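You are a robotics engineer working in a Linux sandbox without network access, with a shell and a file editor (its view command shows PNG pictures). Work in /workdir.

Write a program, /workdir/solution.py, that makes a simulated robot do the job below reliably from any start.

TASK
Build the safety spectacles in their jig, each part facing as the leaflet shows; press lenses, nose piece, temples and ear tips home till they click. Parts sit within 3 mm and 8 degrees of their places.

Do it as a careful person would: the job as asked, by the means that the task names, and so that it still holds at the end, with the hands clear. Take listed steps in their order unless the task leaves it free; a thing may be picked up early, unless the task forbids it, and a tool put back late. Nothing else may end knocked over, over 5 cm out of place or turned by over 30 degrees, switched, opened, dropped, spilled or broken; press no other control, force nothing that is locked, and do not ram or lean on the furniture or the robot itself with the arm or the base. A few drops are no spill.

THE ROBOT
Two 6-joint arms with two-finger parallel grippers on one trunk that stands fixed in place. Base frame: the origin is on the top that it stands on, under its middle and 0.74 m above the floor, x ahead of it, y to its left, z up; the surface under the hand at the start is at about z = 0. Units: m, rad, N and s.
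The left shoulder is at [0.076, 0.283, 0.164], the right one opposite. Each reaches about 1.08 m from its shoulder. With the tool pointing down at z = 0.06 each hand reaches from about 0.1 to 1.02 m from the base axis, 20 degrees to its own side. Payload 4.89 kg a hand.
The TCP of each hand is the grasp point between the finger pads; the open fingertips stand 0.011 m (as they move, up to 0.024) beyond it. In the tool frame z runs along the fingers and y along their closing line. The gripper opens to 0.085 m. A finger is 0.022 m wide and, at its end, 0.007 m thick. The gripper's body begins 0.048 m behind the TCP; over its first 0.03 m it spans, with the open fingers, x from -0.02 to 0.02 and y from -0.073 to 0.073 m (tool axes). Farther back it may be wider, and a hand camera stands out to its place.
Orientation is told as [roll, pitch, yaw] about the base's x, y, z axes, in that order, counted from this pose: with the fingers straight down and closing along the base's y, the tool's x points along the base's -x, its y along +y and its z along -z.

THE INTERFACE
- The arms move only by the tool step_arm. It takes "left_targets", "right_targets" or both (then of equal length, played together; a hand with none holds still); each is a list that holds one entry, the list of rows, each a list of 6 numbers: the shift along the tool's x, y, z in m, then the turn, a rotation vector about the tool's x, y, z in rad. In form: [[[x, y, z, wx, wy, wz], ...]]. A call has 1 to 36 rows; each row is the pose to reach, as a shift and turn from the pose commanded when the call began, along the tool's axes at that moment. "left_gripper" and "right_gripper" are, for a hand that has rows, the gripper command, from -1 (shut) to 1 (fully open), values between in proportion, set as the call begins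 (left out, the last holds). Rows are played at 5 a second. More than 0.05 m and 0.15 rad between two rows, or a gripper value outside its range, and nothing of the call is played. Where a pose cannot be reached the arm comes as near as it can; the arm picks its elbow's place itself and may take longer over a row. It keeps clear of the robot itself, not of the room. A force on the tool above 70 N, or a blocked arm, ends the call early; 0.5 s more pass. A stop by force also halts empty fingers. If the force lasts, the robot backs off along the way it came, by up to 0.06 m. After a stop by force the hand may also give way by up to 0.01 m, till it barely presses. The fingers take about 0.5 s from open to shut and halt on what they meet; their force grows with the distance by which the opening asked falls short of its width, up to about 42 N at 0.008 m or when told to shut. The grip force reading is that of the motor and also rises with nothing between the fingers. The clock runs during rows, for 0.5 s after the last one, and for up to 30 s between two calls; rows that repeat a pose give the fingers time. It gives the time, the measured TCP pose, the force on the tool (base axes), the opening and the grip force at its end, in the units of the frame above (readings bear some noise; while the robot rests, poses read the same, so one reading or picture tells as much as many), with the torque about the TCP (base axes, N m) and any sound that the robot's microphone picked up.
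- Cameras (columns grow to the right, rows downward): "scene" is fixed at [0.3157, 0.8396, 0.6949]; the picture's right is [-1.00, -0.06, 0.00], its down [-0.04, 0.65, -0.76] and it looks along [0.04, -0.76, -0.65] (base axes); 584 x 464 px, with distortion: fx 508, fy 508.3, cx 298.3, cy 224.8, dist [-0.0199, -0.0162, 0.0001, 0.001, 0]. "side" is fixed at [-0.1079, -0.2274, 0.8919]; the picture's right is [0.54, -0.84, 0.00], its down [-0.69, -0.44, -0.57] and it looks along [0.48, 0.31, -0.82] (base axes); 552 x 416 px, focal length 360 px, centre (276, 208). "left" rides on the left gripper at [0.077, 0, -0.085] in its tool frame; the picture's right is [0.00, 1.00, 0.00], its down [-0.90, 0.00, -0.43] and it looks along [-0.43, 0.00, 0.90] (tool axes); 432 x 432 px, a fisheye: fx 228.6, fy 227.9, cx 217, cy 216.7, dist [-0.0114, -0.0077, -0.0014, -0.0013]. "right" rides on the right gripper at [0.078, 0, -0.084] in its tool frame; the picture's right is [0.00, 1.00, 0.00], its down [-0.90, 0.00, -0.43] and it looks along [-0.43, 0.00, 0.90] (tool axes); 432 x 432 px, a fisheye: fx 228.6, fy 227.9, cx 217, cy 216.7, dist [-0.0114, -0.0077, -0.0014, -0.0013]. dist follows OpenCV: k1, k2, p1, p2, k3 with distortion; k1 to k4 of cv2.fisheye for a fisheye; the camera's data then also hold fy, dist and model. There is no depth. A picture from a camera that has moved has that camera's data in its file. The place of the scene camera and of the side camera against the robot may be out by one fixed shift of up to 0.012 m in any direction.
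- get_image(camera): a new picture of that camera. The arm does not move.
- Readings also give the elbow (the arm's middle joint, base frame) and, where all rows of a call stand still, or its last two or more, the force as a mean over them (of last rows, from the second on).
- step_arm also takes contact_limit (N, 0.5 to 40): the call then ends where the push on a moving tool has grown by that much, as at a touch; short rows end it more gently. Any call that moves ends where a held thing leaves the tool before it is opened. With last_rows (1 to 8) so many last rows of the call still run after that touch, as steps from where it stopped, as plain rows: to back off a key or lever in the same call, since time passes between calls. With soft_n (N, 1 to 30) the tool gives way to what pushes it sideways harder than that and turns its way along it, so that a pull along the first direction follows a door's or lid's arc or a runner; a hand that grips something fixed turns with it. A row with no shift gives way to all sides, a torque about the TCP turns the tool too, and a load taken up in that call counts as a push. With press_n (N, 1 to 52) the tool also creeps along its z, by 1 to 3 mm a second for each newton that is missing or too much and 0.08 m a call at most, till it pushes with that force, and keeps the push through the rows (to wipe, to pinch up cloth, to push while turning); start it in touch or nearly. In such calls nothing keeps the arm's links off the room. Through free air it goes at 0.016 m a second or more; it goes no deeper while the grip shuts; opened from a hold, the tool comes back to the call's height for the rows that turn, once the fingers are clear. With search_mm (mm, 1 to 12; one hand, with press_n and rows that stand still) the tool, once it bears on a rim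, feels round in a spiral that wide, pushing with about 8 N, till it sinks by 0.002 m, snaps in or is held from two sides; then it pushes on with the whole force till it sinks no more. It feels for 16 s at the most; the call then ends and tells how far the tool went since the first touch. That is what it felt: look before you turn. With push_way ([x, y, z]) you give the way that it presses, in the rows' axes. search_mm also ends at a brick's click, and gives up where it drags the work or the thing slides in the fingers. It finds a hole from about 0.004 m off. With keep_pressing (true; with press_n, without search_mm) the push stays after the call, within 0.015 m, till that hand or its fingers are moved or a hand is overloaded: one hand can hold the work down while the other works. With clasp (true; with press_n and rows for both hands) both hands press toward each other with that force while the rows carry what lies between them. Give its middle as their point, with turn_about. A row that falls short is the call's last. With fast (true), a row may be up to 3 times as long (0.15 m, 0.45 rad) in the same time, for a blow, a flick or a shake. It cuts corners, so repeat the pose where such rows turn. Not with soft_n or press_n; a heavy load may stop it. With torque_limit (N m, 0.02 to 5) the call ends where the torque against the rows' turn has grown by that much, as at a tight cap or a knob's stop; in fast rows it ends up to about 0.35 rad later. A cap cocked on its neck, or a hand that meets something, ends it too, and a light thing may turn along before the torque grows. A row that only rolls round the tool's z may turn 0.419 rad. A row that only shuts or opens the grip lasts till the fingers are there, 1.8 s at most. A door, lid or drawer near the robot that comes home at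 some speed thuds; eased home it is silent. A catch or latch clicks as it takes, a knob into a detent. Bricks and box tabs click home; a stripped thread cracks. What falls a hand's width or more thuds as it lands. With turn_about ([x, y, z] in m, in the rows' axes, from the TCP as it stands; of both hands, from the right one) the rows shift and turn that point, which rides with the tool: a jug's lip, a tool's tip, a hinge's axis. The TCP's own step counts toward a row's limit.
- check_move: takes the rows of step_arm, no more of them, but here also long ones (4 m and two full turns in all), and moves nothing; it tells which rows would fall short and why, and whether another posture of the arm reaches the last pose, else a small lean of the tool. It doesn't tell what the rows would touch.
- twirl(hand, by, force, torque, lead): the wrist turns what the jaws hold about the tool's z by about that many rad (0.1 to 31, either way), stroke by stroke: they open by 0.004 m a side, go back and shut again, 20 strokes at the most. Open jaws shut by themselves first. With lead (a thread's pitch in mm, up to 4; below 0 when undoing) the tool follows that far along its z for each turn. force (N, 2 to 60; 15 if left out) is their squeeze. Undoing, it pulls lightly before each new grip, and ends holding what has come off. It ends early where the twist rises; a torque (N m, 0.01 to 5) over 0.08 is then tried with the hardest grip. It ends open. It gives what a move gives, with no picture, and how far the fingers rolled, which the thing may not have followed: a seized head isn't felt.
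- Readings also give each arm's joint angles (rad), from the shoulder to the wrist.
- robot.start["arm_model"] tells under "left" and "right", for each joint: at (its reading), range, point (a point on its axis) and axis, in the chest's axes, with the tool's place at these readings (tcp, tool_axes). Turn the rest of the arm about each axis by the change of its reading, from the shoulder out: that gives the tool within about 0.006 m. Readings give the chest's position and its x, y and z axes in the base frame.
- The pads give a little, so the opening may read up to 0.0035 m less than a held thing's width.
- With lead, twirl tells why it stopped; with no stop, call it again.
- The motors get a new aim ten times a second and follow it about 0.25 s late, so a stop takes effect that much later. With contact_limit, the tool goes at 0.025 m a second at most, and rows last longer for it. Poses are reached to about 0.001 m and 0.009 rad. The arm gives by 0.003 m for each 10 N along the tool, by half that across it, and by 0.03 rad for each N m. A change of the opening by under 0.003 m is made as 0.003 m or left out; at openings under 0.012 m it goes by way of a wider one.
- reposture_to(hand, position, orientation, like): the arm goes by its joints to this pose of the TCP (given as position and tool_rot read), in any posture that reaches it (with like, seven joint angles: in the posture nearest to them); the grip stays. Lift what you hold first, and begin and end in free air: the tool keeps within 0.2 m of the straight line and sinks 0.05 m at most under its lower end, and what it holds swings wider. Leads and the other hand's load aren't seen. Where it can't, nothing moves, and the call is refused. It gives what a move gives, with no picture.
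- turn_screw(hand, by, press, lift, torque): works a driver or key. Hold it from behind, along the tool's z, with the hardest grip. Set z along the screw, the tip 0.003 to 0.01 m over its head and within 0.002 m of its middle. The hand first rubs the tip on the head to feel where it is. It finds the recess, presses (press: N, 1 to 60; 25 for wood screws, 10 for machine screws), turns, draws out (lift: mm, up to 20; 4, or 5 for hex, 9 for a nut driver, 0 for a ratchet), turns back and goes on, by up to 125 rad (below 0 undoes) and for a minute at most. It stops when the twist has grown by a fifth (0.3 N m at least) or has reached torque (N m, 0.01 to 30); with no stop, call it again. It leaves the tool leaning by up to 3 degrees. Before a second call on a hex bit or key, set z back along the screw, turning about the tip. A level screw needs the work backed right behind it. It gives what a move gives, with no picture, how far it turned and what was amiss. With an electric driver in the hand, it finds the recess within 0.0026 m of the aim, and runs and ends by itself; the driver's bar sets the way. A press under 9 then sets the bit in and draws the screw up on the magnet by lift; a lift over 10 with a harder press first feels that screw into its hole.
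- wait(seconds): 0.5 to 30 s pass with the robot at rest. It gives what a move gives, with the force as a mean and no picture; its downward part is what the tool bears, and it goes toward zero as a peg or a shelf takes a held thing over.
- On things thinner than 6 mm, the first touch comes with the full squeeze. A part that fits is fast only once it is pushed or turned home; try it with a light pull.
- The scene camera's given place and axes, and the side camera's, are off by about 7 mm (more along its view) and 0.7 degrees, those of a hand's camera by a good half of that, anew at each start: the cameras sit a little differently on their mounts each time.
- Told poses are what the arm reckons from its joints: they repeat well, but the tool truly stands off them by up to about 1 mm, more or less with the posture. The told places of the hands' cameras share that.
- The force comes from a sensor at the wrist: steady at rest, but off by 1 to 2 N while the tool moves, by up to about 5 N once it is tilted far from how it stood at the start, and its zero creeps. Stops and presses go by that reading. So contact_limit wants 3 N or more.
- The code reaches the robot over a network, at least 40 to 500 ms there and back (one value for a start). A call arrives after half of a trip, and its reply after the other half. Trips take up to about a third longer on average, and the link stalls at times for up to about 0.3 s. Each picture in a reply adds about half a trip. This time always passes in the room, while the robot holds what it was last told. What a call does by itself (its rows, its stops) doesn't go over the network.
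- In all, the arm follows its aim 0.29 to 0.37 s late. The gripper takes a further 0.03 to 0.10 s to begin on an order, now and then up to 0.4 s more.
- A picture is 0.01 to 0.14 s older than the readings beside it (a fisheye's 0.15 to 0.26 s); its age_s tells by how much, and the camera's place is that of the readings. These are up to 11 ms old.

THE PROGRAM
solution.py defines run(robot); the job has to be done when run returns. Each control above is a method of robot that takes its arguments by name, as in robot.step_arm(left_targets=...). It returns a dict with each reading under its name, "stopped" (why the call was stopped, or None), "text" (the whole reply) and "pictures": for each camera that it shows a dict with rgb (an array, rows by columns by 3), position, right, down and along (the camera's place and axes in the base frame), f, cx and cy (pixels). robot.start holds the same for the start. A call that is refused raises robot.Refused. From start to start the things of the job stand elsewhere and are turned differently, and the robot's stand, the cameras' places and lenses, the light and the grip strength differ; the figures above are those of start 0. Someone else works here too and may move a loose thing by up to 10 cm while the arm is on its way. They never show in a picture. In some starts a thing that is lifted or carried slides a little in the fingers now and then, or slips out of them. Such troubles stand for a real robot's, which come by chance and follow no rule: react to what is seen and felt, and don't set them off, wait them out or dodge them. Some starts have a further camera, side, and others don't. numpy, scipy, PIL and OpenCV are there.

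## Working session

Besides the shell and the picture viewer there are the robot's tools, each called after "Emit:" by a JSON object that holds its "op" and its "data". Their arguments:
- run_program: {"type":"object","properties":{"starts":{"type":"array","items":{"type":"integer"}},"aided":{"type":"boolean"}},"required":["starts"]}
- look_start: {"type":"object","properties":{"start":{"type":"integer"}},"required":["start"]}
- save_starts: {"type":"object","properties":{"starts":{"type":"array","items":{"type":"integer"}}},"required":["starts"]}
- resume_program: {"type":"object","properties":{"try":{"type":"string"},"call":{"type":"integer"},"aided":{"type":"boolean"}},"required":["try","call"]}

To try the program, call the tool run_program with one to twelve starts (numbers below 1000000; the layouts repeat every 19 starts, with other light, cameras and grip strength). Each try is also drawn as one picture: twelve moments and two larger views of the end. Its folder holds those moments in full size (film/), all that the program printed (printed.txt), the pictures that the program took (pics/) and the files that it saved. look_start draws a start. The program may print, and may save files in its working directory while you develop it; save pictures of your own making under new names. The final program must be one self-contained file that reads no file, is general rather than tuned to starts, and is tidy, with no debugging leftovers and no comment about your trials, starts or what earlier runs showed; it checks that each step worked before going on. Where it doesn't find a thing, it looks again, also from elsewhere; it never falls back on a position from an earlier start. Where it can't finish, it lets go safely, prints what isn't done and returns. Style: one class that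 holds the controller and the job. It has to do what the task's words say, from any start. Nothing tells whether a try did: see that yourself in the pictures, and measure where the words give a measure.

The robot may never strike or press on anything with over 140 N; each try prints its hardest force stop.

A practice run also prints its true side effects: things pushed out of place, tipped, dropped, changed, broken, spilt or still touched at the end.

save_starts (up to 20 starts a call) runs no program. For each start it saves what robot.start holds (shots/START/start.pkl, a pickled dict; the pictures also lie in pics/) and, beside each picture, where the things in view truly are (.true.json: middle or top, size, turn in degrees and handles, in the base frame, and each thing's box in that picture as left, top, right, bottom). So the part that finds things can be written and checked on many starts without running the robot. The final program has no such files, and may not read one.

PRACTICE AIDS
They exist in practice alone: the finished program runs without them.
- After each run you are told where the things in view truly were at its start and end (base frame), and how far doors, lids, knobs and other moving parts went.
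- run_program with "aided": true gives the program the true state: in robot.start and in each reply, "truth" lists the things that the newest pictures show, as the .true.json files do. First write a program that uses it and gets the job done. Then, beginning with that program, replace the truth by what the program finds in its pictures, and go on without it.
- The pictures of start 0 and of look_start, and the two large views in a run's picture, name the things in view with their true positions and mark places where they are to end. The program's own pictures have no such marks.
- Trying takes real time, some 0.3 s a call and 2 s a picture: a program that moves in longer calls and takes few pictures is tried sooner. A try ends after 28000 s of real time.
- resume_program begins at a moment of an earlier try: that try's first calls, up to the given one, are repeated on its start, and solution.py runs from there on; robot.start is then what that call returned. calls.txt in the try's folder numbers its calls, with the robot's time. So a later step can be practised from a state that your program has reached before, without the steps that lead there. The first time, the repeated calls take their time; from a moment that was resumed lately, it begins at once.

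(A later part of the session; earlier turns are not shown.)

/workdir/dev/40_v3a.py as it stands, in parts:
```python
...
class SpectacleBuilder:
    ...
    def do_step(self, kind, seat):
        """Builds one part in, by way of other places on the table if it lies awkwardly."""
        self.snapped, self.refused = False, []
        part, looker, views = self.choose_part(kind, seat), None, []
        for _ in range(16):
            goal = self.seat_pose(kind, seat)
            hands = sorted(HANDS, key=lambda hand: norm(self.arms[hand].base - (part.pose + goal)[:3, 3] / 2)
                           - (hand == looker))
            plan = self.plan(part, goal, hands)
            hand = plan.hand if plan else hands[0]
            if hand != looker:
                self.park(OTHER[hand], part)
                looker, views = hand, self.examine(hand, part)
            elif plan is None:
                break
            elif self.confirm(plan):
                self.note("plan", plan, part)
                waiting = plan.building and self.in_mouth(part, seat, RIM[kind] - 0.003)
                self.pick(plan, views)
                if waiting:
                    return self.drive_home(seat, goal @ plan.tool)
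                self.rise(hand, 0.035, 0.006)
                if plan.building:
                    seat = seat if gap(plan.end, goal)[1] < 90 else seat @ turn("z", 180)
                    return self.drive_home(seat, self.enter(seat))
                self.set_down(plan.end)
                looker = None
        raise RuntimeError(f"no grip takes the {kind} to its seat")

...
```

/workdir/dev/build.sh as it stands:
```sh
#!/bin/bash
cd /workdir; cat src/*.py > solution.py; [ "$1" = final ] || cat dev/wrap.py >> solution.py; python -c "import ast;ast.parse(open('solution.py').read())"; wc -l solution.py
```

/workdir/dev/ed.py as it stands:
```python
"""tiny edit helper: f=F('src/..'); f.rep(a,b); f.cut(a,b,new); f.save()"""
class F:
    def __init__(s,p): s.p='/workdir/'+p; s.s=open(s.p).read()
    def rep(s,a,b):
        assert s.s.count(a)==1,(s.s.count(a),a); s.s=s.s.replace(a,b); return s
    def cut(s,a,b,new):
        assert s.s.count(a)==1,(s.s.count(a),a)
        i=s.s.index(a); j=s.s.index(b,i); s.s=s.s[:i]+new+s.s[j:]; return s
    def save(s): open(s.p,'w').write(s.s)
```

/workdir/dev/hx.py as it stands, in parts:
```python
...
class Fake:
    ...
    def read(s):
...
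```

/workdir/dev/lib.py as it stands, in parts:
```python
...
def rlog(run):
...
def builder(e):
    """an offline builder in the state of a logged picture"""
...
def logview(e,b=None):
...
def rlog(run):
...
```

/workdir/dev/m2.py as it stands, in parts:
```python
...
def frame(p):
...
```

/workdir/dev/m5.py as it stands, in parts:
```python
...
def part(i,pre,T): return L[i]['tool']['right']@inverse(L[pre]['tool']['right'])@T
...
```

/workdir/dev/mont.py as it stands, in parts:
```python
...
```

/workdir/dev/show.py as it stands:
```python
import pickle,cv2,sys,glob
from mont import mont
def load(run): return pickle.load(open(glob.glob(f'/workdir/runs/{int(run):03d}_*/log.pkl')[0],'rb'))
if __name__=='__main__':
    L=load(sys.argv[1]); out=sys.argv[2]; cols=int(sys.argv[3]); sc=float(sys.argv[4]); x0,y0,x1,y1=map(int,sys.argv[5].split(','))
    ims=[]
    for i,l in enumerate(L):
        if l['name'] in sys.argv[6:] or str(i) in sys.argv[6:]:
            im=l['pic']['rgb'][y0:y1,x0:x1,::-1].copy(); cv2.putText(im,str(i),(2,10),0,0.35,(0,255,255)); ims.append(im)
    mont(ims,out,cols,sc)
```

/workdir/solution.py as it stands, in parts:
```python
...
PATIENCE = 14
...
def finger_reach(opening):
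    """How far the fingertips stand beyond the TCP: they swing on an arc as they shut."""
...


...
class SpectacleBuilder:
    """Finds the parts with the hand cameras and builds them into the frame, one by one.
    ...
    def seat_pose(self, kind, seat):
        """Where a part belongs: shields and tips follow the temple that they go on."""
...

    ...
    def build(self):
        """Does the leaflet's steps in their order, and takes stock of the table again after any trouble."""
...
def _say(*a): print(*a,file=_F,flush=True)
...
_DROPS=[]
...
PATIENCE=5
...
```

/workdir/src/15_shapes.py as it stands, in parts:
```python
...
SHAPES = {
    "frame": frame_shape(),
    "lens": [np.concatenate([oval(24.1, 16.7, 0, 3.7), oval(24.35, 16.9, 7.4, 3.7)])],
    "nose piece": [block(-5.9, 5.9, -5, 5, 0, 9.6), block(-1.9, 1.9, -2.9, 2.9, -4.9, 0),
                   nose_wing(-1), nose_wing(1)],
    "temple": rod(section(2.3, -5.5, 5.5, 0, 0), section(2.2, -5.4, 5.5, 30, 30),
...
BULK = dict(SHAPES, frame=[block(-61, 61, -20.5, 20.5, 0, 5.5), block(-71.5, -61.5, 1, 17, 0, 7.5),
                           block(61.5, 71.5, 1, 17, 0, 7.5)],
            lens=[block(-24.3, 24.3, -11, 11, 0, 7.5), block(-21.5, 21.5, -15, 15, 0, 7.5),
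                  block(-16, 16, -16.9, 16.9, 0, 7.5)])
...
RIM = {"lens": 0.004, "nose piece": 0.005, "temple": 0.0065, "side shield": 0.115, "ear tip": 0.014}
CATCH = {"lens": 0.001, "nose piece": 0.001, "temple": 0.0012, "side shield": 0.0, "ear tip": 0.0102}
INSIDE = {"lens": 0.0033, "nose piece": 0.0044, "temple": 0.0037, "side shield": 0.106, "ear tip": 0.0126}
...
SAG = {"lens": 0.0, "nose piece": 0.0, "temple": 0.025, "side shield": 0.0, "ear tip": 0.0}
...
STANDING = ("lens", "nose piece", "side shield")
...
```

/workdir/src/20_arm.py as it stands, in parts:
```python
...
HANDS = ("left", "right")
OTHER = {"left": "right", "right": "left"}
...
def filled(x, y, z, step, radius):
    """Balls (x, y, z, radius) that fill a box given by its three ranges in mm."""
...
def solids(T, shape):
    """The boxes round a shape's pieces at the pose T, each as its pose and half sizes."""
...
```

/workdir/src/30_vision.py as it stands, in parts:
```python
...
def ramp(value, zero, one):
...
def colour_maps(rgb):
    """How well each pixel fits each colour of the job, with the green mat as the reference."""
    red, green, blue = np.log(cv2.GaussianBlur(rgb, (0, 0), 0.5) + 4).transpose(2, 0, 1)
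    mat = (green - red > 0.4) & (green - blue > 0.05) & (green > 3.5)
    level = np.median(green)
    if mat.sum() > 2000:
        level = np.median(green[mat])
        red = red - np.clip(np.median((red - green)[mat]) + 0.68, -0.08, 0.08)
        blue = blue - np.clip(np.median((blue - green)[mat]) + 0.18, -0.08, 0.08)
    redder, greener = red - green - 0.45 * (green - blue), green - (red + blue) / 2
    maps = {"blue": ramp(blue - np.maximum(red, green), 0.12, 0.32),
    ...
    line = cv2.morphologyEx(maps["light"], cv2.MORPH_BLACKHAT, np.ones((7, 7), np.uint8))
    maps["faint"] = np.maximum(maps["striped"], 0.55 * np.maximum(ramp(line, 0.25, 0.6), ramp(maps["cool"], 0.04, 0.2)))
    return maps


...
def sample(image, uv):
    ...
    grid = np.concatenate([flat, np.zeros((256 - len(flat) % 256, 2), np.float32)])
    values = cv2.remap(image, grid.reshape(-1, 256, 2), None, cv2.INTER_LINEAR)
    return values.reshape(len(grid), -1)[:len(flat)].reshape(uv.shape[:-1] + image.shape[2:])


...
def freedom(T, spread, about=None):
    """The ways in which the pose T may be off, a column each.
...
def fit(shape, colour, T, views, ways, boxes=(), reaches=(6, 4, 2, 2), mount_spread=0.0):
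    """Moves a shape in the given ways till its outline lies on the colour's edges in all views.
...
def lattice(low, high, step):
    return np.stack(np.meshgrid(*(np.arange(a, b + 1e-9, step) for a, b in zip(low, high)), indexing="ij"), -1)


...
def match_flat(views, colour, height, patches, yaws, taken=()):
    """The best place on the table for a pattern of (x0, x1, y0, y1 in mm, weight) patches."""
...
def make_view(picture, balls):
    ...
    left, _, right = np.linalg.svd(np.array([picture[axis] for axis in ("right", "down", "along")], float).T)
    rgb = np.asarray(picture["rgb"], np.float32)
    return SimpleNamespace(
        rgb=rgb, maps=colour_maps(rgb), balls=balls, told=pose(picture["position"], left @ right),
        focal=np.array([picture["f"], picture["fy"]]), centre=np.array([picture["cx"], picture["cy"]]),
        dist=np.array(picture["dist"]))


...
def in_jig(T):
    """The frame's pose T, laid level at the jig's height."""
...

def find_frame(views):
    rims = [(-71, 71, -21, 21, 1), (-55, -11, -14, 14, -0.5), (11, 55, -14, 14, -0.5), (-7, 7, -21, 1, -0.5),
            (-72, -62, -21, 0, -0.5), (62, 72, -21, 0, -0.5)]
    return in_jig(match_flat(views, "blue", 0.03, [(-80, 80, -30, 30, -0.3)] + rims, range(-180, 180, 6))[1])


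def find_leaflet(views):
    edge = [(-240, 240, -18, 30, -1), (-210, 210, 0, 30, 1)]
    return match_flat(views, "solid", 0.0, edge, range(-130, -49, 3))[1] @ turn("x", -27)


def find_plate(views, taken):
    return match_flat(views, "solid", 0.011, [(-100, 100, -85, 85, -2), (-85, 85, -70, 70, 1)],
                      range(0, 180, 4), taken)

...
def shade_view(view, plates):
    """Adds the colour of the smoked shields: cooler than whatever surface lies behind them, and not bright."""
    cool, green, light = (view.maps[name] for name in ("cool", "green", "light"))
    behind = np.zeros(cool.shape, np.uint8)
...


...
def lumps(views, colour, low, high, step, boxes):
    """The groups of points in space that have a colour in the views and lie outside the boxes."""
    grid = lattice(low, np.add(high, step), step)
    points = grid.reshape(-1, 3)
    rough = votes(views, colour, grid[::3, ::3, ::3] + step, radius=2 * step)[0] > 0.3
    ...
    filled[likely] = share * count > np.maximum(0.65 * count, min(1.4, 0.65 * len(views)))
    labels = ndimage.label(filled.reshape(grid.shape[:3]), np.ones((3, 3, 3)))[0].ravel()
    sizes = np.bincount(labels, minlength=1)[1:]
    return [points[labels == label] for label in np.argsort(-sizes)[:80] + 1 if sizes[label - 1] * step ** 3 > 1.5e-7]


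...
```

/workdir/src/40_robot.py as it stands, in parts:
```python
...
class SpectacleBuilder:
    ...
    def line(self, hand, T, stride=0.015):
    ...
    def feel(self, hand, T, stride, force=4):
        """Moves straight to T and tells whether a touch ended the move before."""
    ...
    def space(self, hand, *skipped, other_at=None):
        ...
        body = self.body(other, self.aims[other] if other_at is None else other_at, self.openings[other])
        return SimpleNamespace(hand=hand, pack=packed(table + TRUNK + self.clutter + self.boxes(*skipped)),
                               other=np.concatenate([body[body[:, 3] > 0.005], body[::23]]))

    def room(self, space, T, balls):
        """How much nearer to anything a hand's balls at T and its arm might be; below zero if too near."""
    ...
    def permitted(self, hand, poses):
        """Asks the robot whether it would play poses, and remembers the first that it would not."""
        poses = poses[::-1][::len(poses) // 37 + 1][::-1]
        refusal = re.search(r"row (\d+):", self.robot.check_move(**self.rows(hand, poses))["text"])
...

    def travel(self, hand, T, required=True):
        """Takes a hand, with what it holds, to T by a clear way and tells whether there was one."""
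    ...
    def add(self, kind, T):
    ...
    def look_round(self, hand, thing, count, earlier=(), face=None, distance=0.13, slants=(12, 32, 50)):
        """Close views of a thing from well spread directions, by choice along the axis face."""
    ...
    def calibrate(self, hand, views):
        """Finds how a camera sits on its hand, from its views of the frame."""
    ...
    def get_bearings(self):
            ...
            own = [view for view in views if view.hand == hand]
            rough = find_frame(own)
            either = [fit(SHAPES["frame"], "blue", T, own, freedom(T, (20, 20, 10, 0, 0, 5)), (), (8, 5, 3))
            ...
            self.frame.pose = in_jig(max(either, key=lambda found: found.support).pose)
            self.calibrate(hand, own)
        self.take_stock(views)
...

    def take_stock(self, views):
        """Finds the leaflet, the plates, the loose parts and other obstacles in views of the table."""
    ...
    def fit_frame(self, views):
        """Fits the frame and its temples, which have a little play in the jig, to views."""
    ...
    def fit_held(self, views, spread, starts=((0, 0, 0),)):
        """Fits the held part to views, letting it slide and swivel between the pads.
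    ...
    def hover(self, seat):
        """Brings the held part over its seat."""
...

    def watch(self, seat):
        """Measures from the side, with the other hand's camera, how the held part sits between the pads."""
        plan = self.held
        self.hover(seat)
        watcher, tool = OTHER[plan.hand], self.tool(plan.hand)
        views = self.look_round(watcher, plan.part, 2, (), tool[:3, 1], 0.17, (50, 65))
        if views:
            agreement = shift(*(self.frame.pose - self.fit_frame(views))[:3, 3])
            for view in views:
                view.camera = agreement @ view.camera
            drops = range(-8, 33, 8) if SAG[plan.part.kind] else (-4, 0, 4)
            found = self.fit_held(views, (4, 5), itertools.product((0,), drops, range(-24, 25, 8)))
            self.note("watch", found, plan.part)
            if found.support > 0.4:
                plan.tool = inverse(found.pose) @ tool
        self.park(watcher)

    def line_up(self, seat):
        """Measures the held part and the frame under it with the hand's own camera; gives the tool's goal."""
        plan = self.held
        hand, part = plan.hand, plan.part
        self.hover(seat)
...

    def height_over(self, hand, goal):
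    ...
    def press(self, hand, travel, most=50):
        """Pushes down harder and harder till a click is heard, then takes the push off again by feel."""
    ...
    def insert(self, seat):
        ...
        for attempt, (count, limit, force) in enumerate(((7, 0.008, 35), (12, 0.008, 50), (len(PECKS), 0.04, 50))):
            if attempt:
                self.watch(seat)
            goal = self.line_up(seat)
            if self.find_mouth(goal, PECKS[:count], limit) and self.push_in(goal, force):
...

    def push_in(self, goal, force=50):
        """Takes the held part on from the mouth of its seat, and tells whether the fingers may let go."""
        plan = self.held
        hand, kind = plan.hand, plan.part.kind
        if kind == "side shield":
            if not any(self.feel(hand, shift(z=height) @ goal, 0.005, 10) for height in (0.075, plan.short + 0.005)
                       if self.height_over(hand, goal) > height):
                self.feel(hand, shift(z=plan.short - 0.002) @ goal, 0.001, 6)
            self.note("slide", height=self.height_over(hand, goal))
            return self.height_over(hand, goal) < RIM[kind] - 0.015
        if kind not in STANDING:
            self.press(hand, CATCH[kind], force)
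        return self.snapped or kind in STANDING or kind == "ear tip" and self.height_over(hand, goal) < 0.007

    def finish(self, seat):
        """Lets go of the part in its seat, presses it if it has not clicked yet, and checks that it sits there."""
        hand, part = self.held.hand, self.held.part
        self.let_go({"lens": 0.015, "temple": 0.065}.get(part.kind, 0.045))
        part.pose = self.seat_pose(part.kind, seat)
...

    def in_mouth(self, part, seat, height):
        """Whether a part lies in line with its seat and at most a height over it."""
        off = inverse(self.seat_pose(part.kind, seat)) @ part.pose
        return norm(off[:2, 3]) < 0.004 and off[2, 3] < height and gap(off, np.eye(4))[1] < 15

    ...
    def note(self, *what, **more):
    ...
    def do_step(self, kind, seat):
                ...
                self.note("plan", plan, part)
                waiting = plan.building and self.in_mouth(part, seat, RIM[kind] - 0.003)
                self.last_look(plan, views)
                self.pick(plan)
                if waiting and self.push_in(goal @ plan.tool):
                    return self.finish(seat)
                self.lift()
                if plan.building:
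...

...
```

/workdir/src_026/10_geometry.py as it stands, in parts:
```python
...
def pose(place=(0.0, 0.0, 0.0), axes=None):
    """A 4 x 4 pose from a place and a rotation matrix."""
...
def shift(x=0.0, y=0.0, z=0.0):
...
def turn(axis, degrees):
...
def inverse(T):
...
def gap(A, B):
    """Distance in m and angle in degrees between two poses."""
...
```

```bash
cd /workdir/dev; export OMP_NUM_THREADS=1 OPENBLAS_NUM_THREADS=1; ls ../runs/027_start9/pics | grep png | tr '\n' ' '; cat ../runs/027_start9/pics/105_left.json | cut -c1-700; echo; python - <<'E'
from lib import *
import json,glob
fs=sorted(glob.glob('/workdir/runs/027_start9/pics/*_left.png')); print(fs[:6])
ims=[cv2.imread(f) for f in fs[1:5]]
cv2.imwrite('v/a.png',np.vstack([np.hstack(ims[:2]),np.hstack(ims[2:])]))
E
grep calib ../runs/026_start9/notes.txt
```

```text
000_left.png 000_right.png 000_scene.png 000_side.png 006_right.png 009_right.png 014_right.png 017_right.png 024_left.png 028_left.png 033_left.png 036_left.png 041_left.png 044_left.png 049_left.png 052_left.png 059_right.png 063_right.png 068_right.png 071_right.png 075_right.png 080_right.png 084_right.png 089_right.png 097_left.png 102_left.png 105_left.png 110_left.png {"position": [0.2677, -0.0575, 0.1354], "right": [-0.8646, 0.5025, 0.002], "down": [0.3816, 0.654, 0.6533], "along": [0.327, 0.5655, -0.7571], "f": 228.6, "cx": 217.0, "cy": 216.7, "fy": 227.9, "dist": [-0.0114, -0.0077, -0.0014, -0.0013], "model": "fisheye", "age_s": 0.234}

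['/workdir/runs/027_start9/pics/000_left.png', '/workdir/runs/027_start9/pics/024_left.png', '/workdir/runs/027_start9/pics/028_left.png', '/workdir/runs/027_start9/pics/033_left.png', '/workdir/runs/027_start9/pics/036_left.png', '/workdir/runs/027_start9/pics/041_left.png']
  31 calib sup 0.19 n 173 moved [0.3, 0.5, 0.0, 0.0, 0.0, 1.7]  
  61 calib sup 0.52 n 822 moved [0.6, 1.1, 0.0, 0.0, 0.0, -0.5]  
  61 calib sup 0.76 n 850 moved [1.5, -1.4, 0.0, 0.0, 0.0, 2.4]  
  75 calib sup 0.77 n 3648 moved [0.4, -0.6, 0.0, 0.0, 0.0, -1.0]  
  93 calib sup 0.75 n 3179 moved [-1.2, -0.1, 0.0, 0.0, 0.0, 0.5]  
```

View /workdir/dev/v/a.png

```text
The path /workdir/dev/v/a.png does not exist. Please provide a valid path.
```

```bash
cd /workdir/dev; ls -d v ../v; python - <<'E'
import cv2,glob,numpy as np
fs=sorted(glob.glob('/workdir/runs/027_start9/pics/*_left.png'))
ims=[cv2.imread(f) for f in fs[1:9]]
cv2.imwrite('/workdir/v/a.png',cv2.resize(np.vstack([np.hstack(ims[:4]),np.hstack(ims[4:])]),None,fx=.8,fy=.8,interpolation=cv2.INTER_AREA))
E
```

```text
../vls: cannot access 'v': No such file or directory
```

View /workdir/v/a.png

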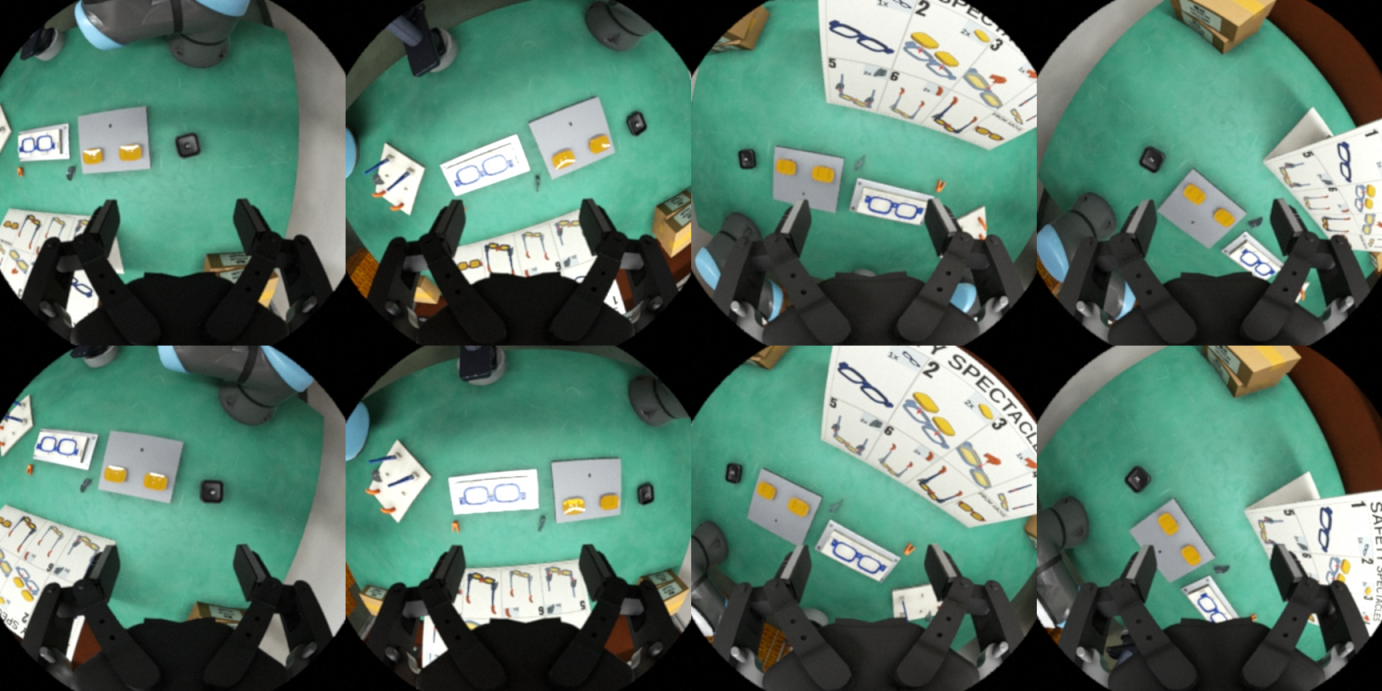

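```bash
cd /workdir/dev; export OMP_NUM_THREADS=1 OPENBLAS_NUM_THREADS=1; python - <<'E'
from ed import F
f=F('src/30_vision.py')
f.cut('def find_frame(views):','def find_leaflet','''def find_frame(views):
    """The frame's pose: of the places that look like it, that whose outline fits the most views."""
    rims = [(-80, 80, -30, 30, -0.3), (-71, 71, -21, 21, 1), (-55, -11, -14, 14, -0.5), (11, 55, -14, 14, -0.5),
            (-7, 7, -21, 1, -0.5), (-72, -62, -21, 0, -0.5), (62, 72, -21, 0, -0.5)]
    taken, fits = [], []
    for _ in range(3):
        rough = in_jig(match_flat(views, "blue", 0.03, rims, range(-180, 180, 6), taken)[1])
        taken += solids(rough, BULK["frame"][:1])
        fits += [fit(SHAPES["frame"], "blue", T, views, freedom(T, (20, 20, 10, 0, 0, 5)), (), (8, 5, 3))
                 for T in (rough, rough @ turn("z", 180))]
    return in_jig(max(fits, key=lambda found: found.support * found.count).pose)


''')
f.rep('''    maps["faint"] = np.maximum(maps["striped"], 0.55 * np.maximum(ramp(line, 0.25, 0.6), ramp(maps["cool"], 0.04, 0.2)))
    return maps
''','''    pale = ramp(maps["cool"], 0.04, 0.2)
    maps["faint"] = np.maximum(maps["striped"], 0.55 * np.maximum(ramp(line, 0.25, 0.6), pale))
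    return {name: image.astype(np.float16) for name, image in maps.items()}
''')
f.rep('values = cv2.remap(image, grid','values = cv2.remap(np.asarray(image, np.float32), grid')
f.rep('''(view.maps[name] for name in ("cool", "green", "light"))''','''(view.maps[name].astype(np.float32) for name in ("cool", "green", "light"))''')
f.rep('''    rgb = np.asarray(picture["rgb"], np.float32)
    return SimpleNamespace(
        rgb=rgb, maps=colour_maps(rgb), balls=balls, told=pose(picture["position"], left @ right),
''','''    return SimpleNamespace(
        rgb=picture["rgb"], maps=colour_maps(np.asarray(picture["rgb"], np.float32)), balls=balls,
        told=pose(picture["position"], left @ right),
''')
f.rep('''    grid = lattice(low, np.add(high, step), step)
''','''    grid = lattice(low, np.add(high, step), step).astype(np.float32)
''')
f.rep('''    return np.stack(np.meshgrid(*(np.arange(a, b + 1e-9, step) for a, b in zip(low, high)), indexing="ij"), -1)
''','''    axes = (np.arange(a, b + 1e-9, step).astype(np.float32) for a, b in zip(low, high))
    return np.stack(np.meshgrid(*axes, indexing="ij", copy=False), -1)
''').rep('lattice(low, np.add(high, step), step).astype(np.float32)','lattice(low, np.add(high, step), step)')
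f.rep('''    return [points[labels == label] for label in np.argsort(-sizes)[:80] + 1 if sizes[label - 1] * step ** 3 > 1.5e-7]''','''    return [points[labels == label].astype(float) for label in np.argsort(-sizes)[:80] + 1
            if sizes[label - 1] * step ** 3 > 1.5e-7]''')
f.rep('''ndimage.label(filled.reshape(grid.shape[:3]), np.ones((3, 3, 3)))[0].ravel()
    sizes = np.bincount(labels, minlength=1)[1:]
''','''ndimage.label(filled.reshape(grid.shape[:3]), np.ones((3, 3, 3)))[0].ravel()[filled]
    points, sizes = points[filled].astype(float), np.bincount(labels, minlength=1)[1:]
''').rep('''    return [points[labels == label].astype(float) for label in np.argsort(-sizes)[:80] + 1
            if sizes[label - 1] * step ** 3 > 1.5e-7]''','''    return [points[labels == label] for label in np.argsort(-sizes)[:80] + 1 if sizes[label - 1] * step ** 3 > 1.5e-7]''')
f.save()
f=F('src/40_robot.py')
f.cut('''            rough = find_frame(own)''','''            self.calibrate(hand, own)''','''            self.frame.pose = find_frame(own)
''')
f.rep('[::len(poses) // 37 + 1]','[::(len(poses) + 35) // 36]')
f.cut('    def watch(self','    def line_up','''    def watch(self, seat):
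        """Measures from the side, with the other hand's camera, whether the held part has slid between the pads."""
        plan = self.held
        self.hover(seat)
        watcher, tool = OTHER[plan.hand], self.tool(plan.hand)
        waiting = self.aims[watcher]
        views = self.look_round(watcher, plan.part, 2, (), tool[:3, 1], 0.17, (50, 65))
        if views:
            agreement = shift(*(self.frame.pose - self.fit_frame(views))[:3, 3])
            for view in views:
                view.camera = agreement @ view.camera
            drops = range(-8, 33, 8) if SAG[plan.part.kind] else (-4, 0, 4)
            steady = self.fit_held(views, (1, 1))
            slid = self.fit_held(views, (4, 5), itertools.product((0,), drops, range(-24, 25, 8)))
            self.note("still", steady, plan.part)
            self.note("watch", slid, plan.part)
            if slid.support > max(0.4, steady.support + 0.08):
                plan.tool = inverse(slid.pose) @ tool
            self.travel(watcher, waiting)

''')
f.rep('''            if attempt:
                self.watch(seat)
''','''            if attempt and kind in ("temple", "side shield"):
                self.watch(seat)
''')
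f.cut('    def push_in(self','    def finish','''    def push_in(self, goal, force=50):
        """Takes the held part on from the mouth of its seat, and tells whether the fingers are to let go.

        A shield or a tip that is on its temple is let go of even if it sticks: a pull would lift the frame.
        """
        plan = self.held
        hand, kind = plan.hand, plan.part.kind
        if kind == "side shield":
            if not any(self.feel(hand, shift(z=height) @ goal, 0.005, 10) for height in (0.075, plan.short + 0.005)
                       if self.height_over(hand, goal) > height):
                self.feel(hand, shift(z=plan.short - 0.002) @ goal, 0.001, 6)
            self.note("slide", height=self.height_over(hand, goal))
        elif kind not in STANDING:
            self.press(hand, CATCH[kind], force)
        entered = -0.005 < self.height_over(hand, goal) < INSIDE[kind] + 0.002 * (kind == "side shield")
        return self.snapped or kind in ("lens", "nose piece") or kind != "temple" and entered

''')
f.rep('''                if waiting and self.push_in(goal @ plan.tool):
                    return self.finish(seat)
''','''                if waiting:
                    self.line(hand, shift(z=self.height_over(hand, goal @ plan.tool)) @ goal @ plan.tool, 0.002)
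                    if self.push_in(goal @ plan.tool):
                        return self.finish(seat)
''')
f.rep('''waiting = plan.building and self.in_mouth(part, seat, RIM[kind] - 0.003)''','''waiting = plan.building and gap(plan.end, goal)[1] < 90 and self.in_mouth(part, seat, INSIDE[kind])''')
f.rep('''        return norm(off[:2, 3]) < 0.004 and off[2, 3] < height and gap(off, np.eye(4))[1] < 15''','''        return norm(off[:2, 3]) < 0.004 and off[2, 3] < height and gap(off, np.eye(4))[1] < 20''')
f.save()
E
python - <<'E'
from lib import *
import resource,glob,os
def rss(): return resource.getrusage(resource.RUSAGE_SELF).ru_maxrss//1024
L=rlog('027_start10'); print('log',rss())
P=[e for e in L if 'pic' in e][:16]; b=builder(P[-1]); V=[logview(e,b) for e in P]; print('views',rss())
t=time.time(); b.take_stock(V); print('stock',rss(),time.time()-t,[(t.kind[:4],round(t.score,2)) for t in b.things])
for f in sorted(glob.glob('/workdir/runs/02[67]*/log.pkl')):
    run=f.split('/')[-2]; L=rlog(run); P=[e for e in L if 'pic' in e]; fr=[t for t in P[20]['things'] if t['kind']=='frame'][0]['pose']; o=[]
    for h in HANDS:
        V=[logview(e) for e in P[:8] if e['kw']['camera']==h]; t=time.time(); T=find_frame(V); o.append('%.0f/%.0f %.1fs'%(gap(T,fr)[0]*1000,gap(T,fr)[1],time.time()-t))
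    print(run,o,end=' ')
E
```

```text
log 103
views 214
stock 298 38.64526724815369 [('fram', 1.0), ('jig', 1.0), ('leaf', 1.0), ('lens', 1.0), ('hold', 1.0), ('lens', np.float64(0.78)), ('lens', np.float64(0.77)), ('ear ', np.float64(0.93)), ('ear ', np.float64(0.93)), ('nose', np.float64(0.78)), ('temp', np.float64(0.74)), ('temp', np.float64(0.74)), ('side', np.float64(0.8)), ('side', np.float64(0.72))]
026_start11 ['4/0 1.6s', '1/0 1.7s'] 026_start12 ['5/0 1.6s', '9/0 1.7s'] 026_start14 ['1/0 1.6s', '3/0 1.7s'] 026_start15 ['4/0 1.7s', '1/0 1.6s'] 026_start20 ['2/0 1.6s', '10/0 1.7s'] 026_start22 ['3/0 2.3s', '1/0 2.1s'] 026_start4 ['2/0 2.2s', '5/0 2.2s'] 026_start5 ['3/0 2.3s', '2/0 2.4s'] 026_start6 ['5/0 2.0s', '5/0 2.1s'] 026_start7 ['5/0 2.1s', '3/0 1.8s'] 026_start8 ['1/0 2.1s', '1/0 2.2s'] 026_start9 ['1/0 2.2s', '3/0 1.9s'] 027_start10 ['3/0 1.7s', '3/0 2.2s'] 027_start13 ['2/0 2.3s', '9/1 2.1s'] 027_start14 ['1/0 2.2s', '3/0 1.6s'] 027_start15 ['4/0 1.8s', '1/0 2.2s'] 027_start16 ['2/1 1.6s', '7/0 1.7s'] 027_start17 ['3/0 2.2s', '2/0 1.8s'] 027_start18 ['4/0 1.7s', '3/0 1.7s'] 027_start22 ['3/0 2.1s', '1/0 1.7s'] 027_start4 ['3/0 2.1s', '5/0 1.6s'] 027_start5 ['2/0 2.0s', '2/0 2.2s'] 027_start7 ['5/0 2.2s', '3/0 2.5s'] 
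```

```bash
cd /workdir/dev; export OMP_NUM_THREADS=1 OPENBLAS_NUM_THREADS=1; python - <<'E' 2>&1 | grep -v "^$" | cut -c1-140 | head -30
from lib import *
import cProfile,pstats
L=rlog('027_start10')
P=[e for e in L if 'pic' in e][:16]; b=builder(P[-1]); V=[logview(e,b) for e in P]
cProfile.run('b.take_stock(V)','/tmp/prof')
pstats.Stats('/tmp/prof').sort_stats('tottime').print_stats(14)
E
```

```text
Tue Dec 29 03:38:28 2026    /tmp/prof
         3222853 function calls (3204703 primitive calls) in 38.017 seconds
   Ordered by: internal time
   List reduced from 343 to 14 due to restriction <14>
   ncalls  tottime  percall  cumtime  percall filename:lineno(function)
   218341    8.085    0.000    8.085    0.000 {method 'reduce' of 'numpy.ufunc' objects}
     3364    3.150    0.001    4.466    0.001 /workdir/src/30_vision.py:112(hidden)
      656    2.891    0.004    5.061    0.008 /workdir/src/30_vision.py:370(patch)
    43664    2.681    0.000    2.681    0.000 /workdir/src/30_vision.py:34(pixels)
   105861    2.348    0.000    2.348    0.000 {built-in method numpy.asarray}
      148    1.682    0.011    4.344    0.029 /workdir/src/30_vision.py:404(wedge_in)
    37124    1.290    0.000    1.298    0.000 /workdir/src/10_geometry.py:45(apply)
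      162    1.256    0.008    1.256    0.008 {filter2D}
      534    0.960    0.002    6.552    0.012 /workdir/src/30_vision.py:436(overlap)
      656    0.887    0.001    0.887    0.001 {distanceTransform}
    10896    0.814    0.000    0.814    0.000 {remap}
      656    0.812    0.001    1.809    0.003 /workdir/src/30_vision.py:385(grazing_planes)
     2628    0.691    0.000    4.346    0.002 /workdir/src/30_vision.py:91(find_edges)
     2628    0.621    0.000    2.040    0.001 /workdir/src/30_vision.py:51(outline)
```

```bash
cd /workdir/dev; cat > med.py <<'E'
"""med.py "{start: 'meddles'}": solution.py with forced drops (dKIND) and swivels (sKIND:deg); kinds l n t s e"""
import sys,pickle,os
plan=eval(sys.argv[1]); K=dict(l='lens',n='nose piece',t='temple',s='side shield',e='ear tip'); M={}
for s,text in plan.items():
    st=pickle.load(open('/workdir/shots/%d/start.pkl'%s,'rb')); key=tuple(round(v,3) for v in (*st['left_position'],*st['right_position']))
    M[key]=([K[w[1]] for w in text.split() if w[0]=='d'],{K[w[1]]:float(w[3:]) for w in text.split() if w[0]=='s'})
os.system('/workdir/dev/build.sh')
open('/workdir/solution.py','a').write('''
_M=%r; _SW={}; PATIENCE=7
_lu=SpectacleBuilder.line_up
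def _line_up(self,seat):
    goal=_lu(self,seat); p=self.held
    if p.part.kind in _SW:
        pad=shift(z=finger_reach(p.width)-.004); a=_SW.pop(p.part.kind); _say('   SWIVEL TEST',self.robot.n,a)
        p.tool=p.tool@pad@turn('y',a)@inverse(pad); self.robot.rel=None; goal=self.seat_pose(p.part.kind,seat)@p.tool
    return goal
SpectacleBuilder.line_up=_line_up
_run=run
def run(robot):
    here=np.array([*robot.start['left_position'],*robot.start['right_position']])
    for key,(d,s) in _M.items():
        if norm(here-key)<.003: _DROPS.extend(d); _SW.update(s)
    _run(robot)
'''%M)
E
cat > mon.sh <<'E'
#!/bin/bash
for i in $(seq 1 ${1:-120}); do echo "$(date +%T) $(free -m | awk '/Mem/{print $3,$7}') $(ps -eo rss,comm --sort=-rss | awk 'NR>1&&NR<5{printf "%s:%d ",$2,$1/1024}')"; sleep 10; done > /tmp/mon.txt
E
chmod +x mon.sh; nohup ./mon.sh 200 >/dev/null 2>&1 &
cd /workdir/dev; python med.py "{0:'dl de',1:'dn se:10',2:'dt',3:'ds st:6',5:'se:-10 ss:10',7:'dl dt',8:'de ss:-12',11:'dn ds',13:'dt sl:7 sn:8'}"; python -c "import ast;ast.parse(open('/workdir/solution.py').read())"
```

```text
1968 solution.py
```

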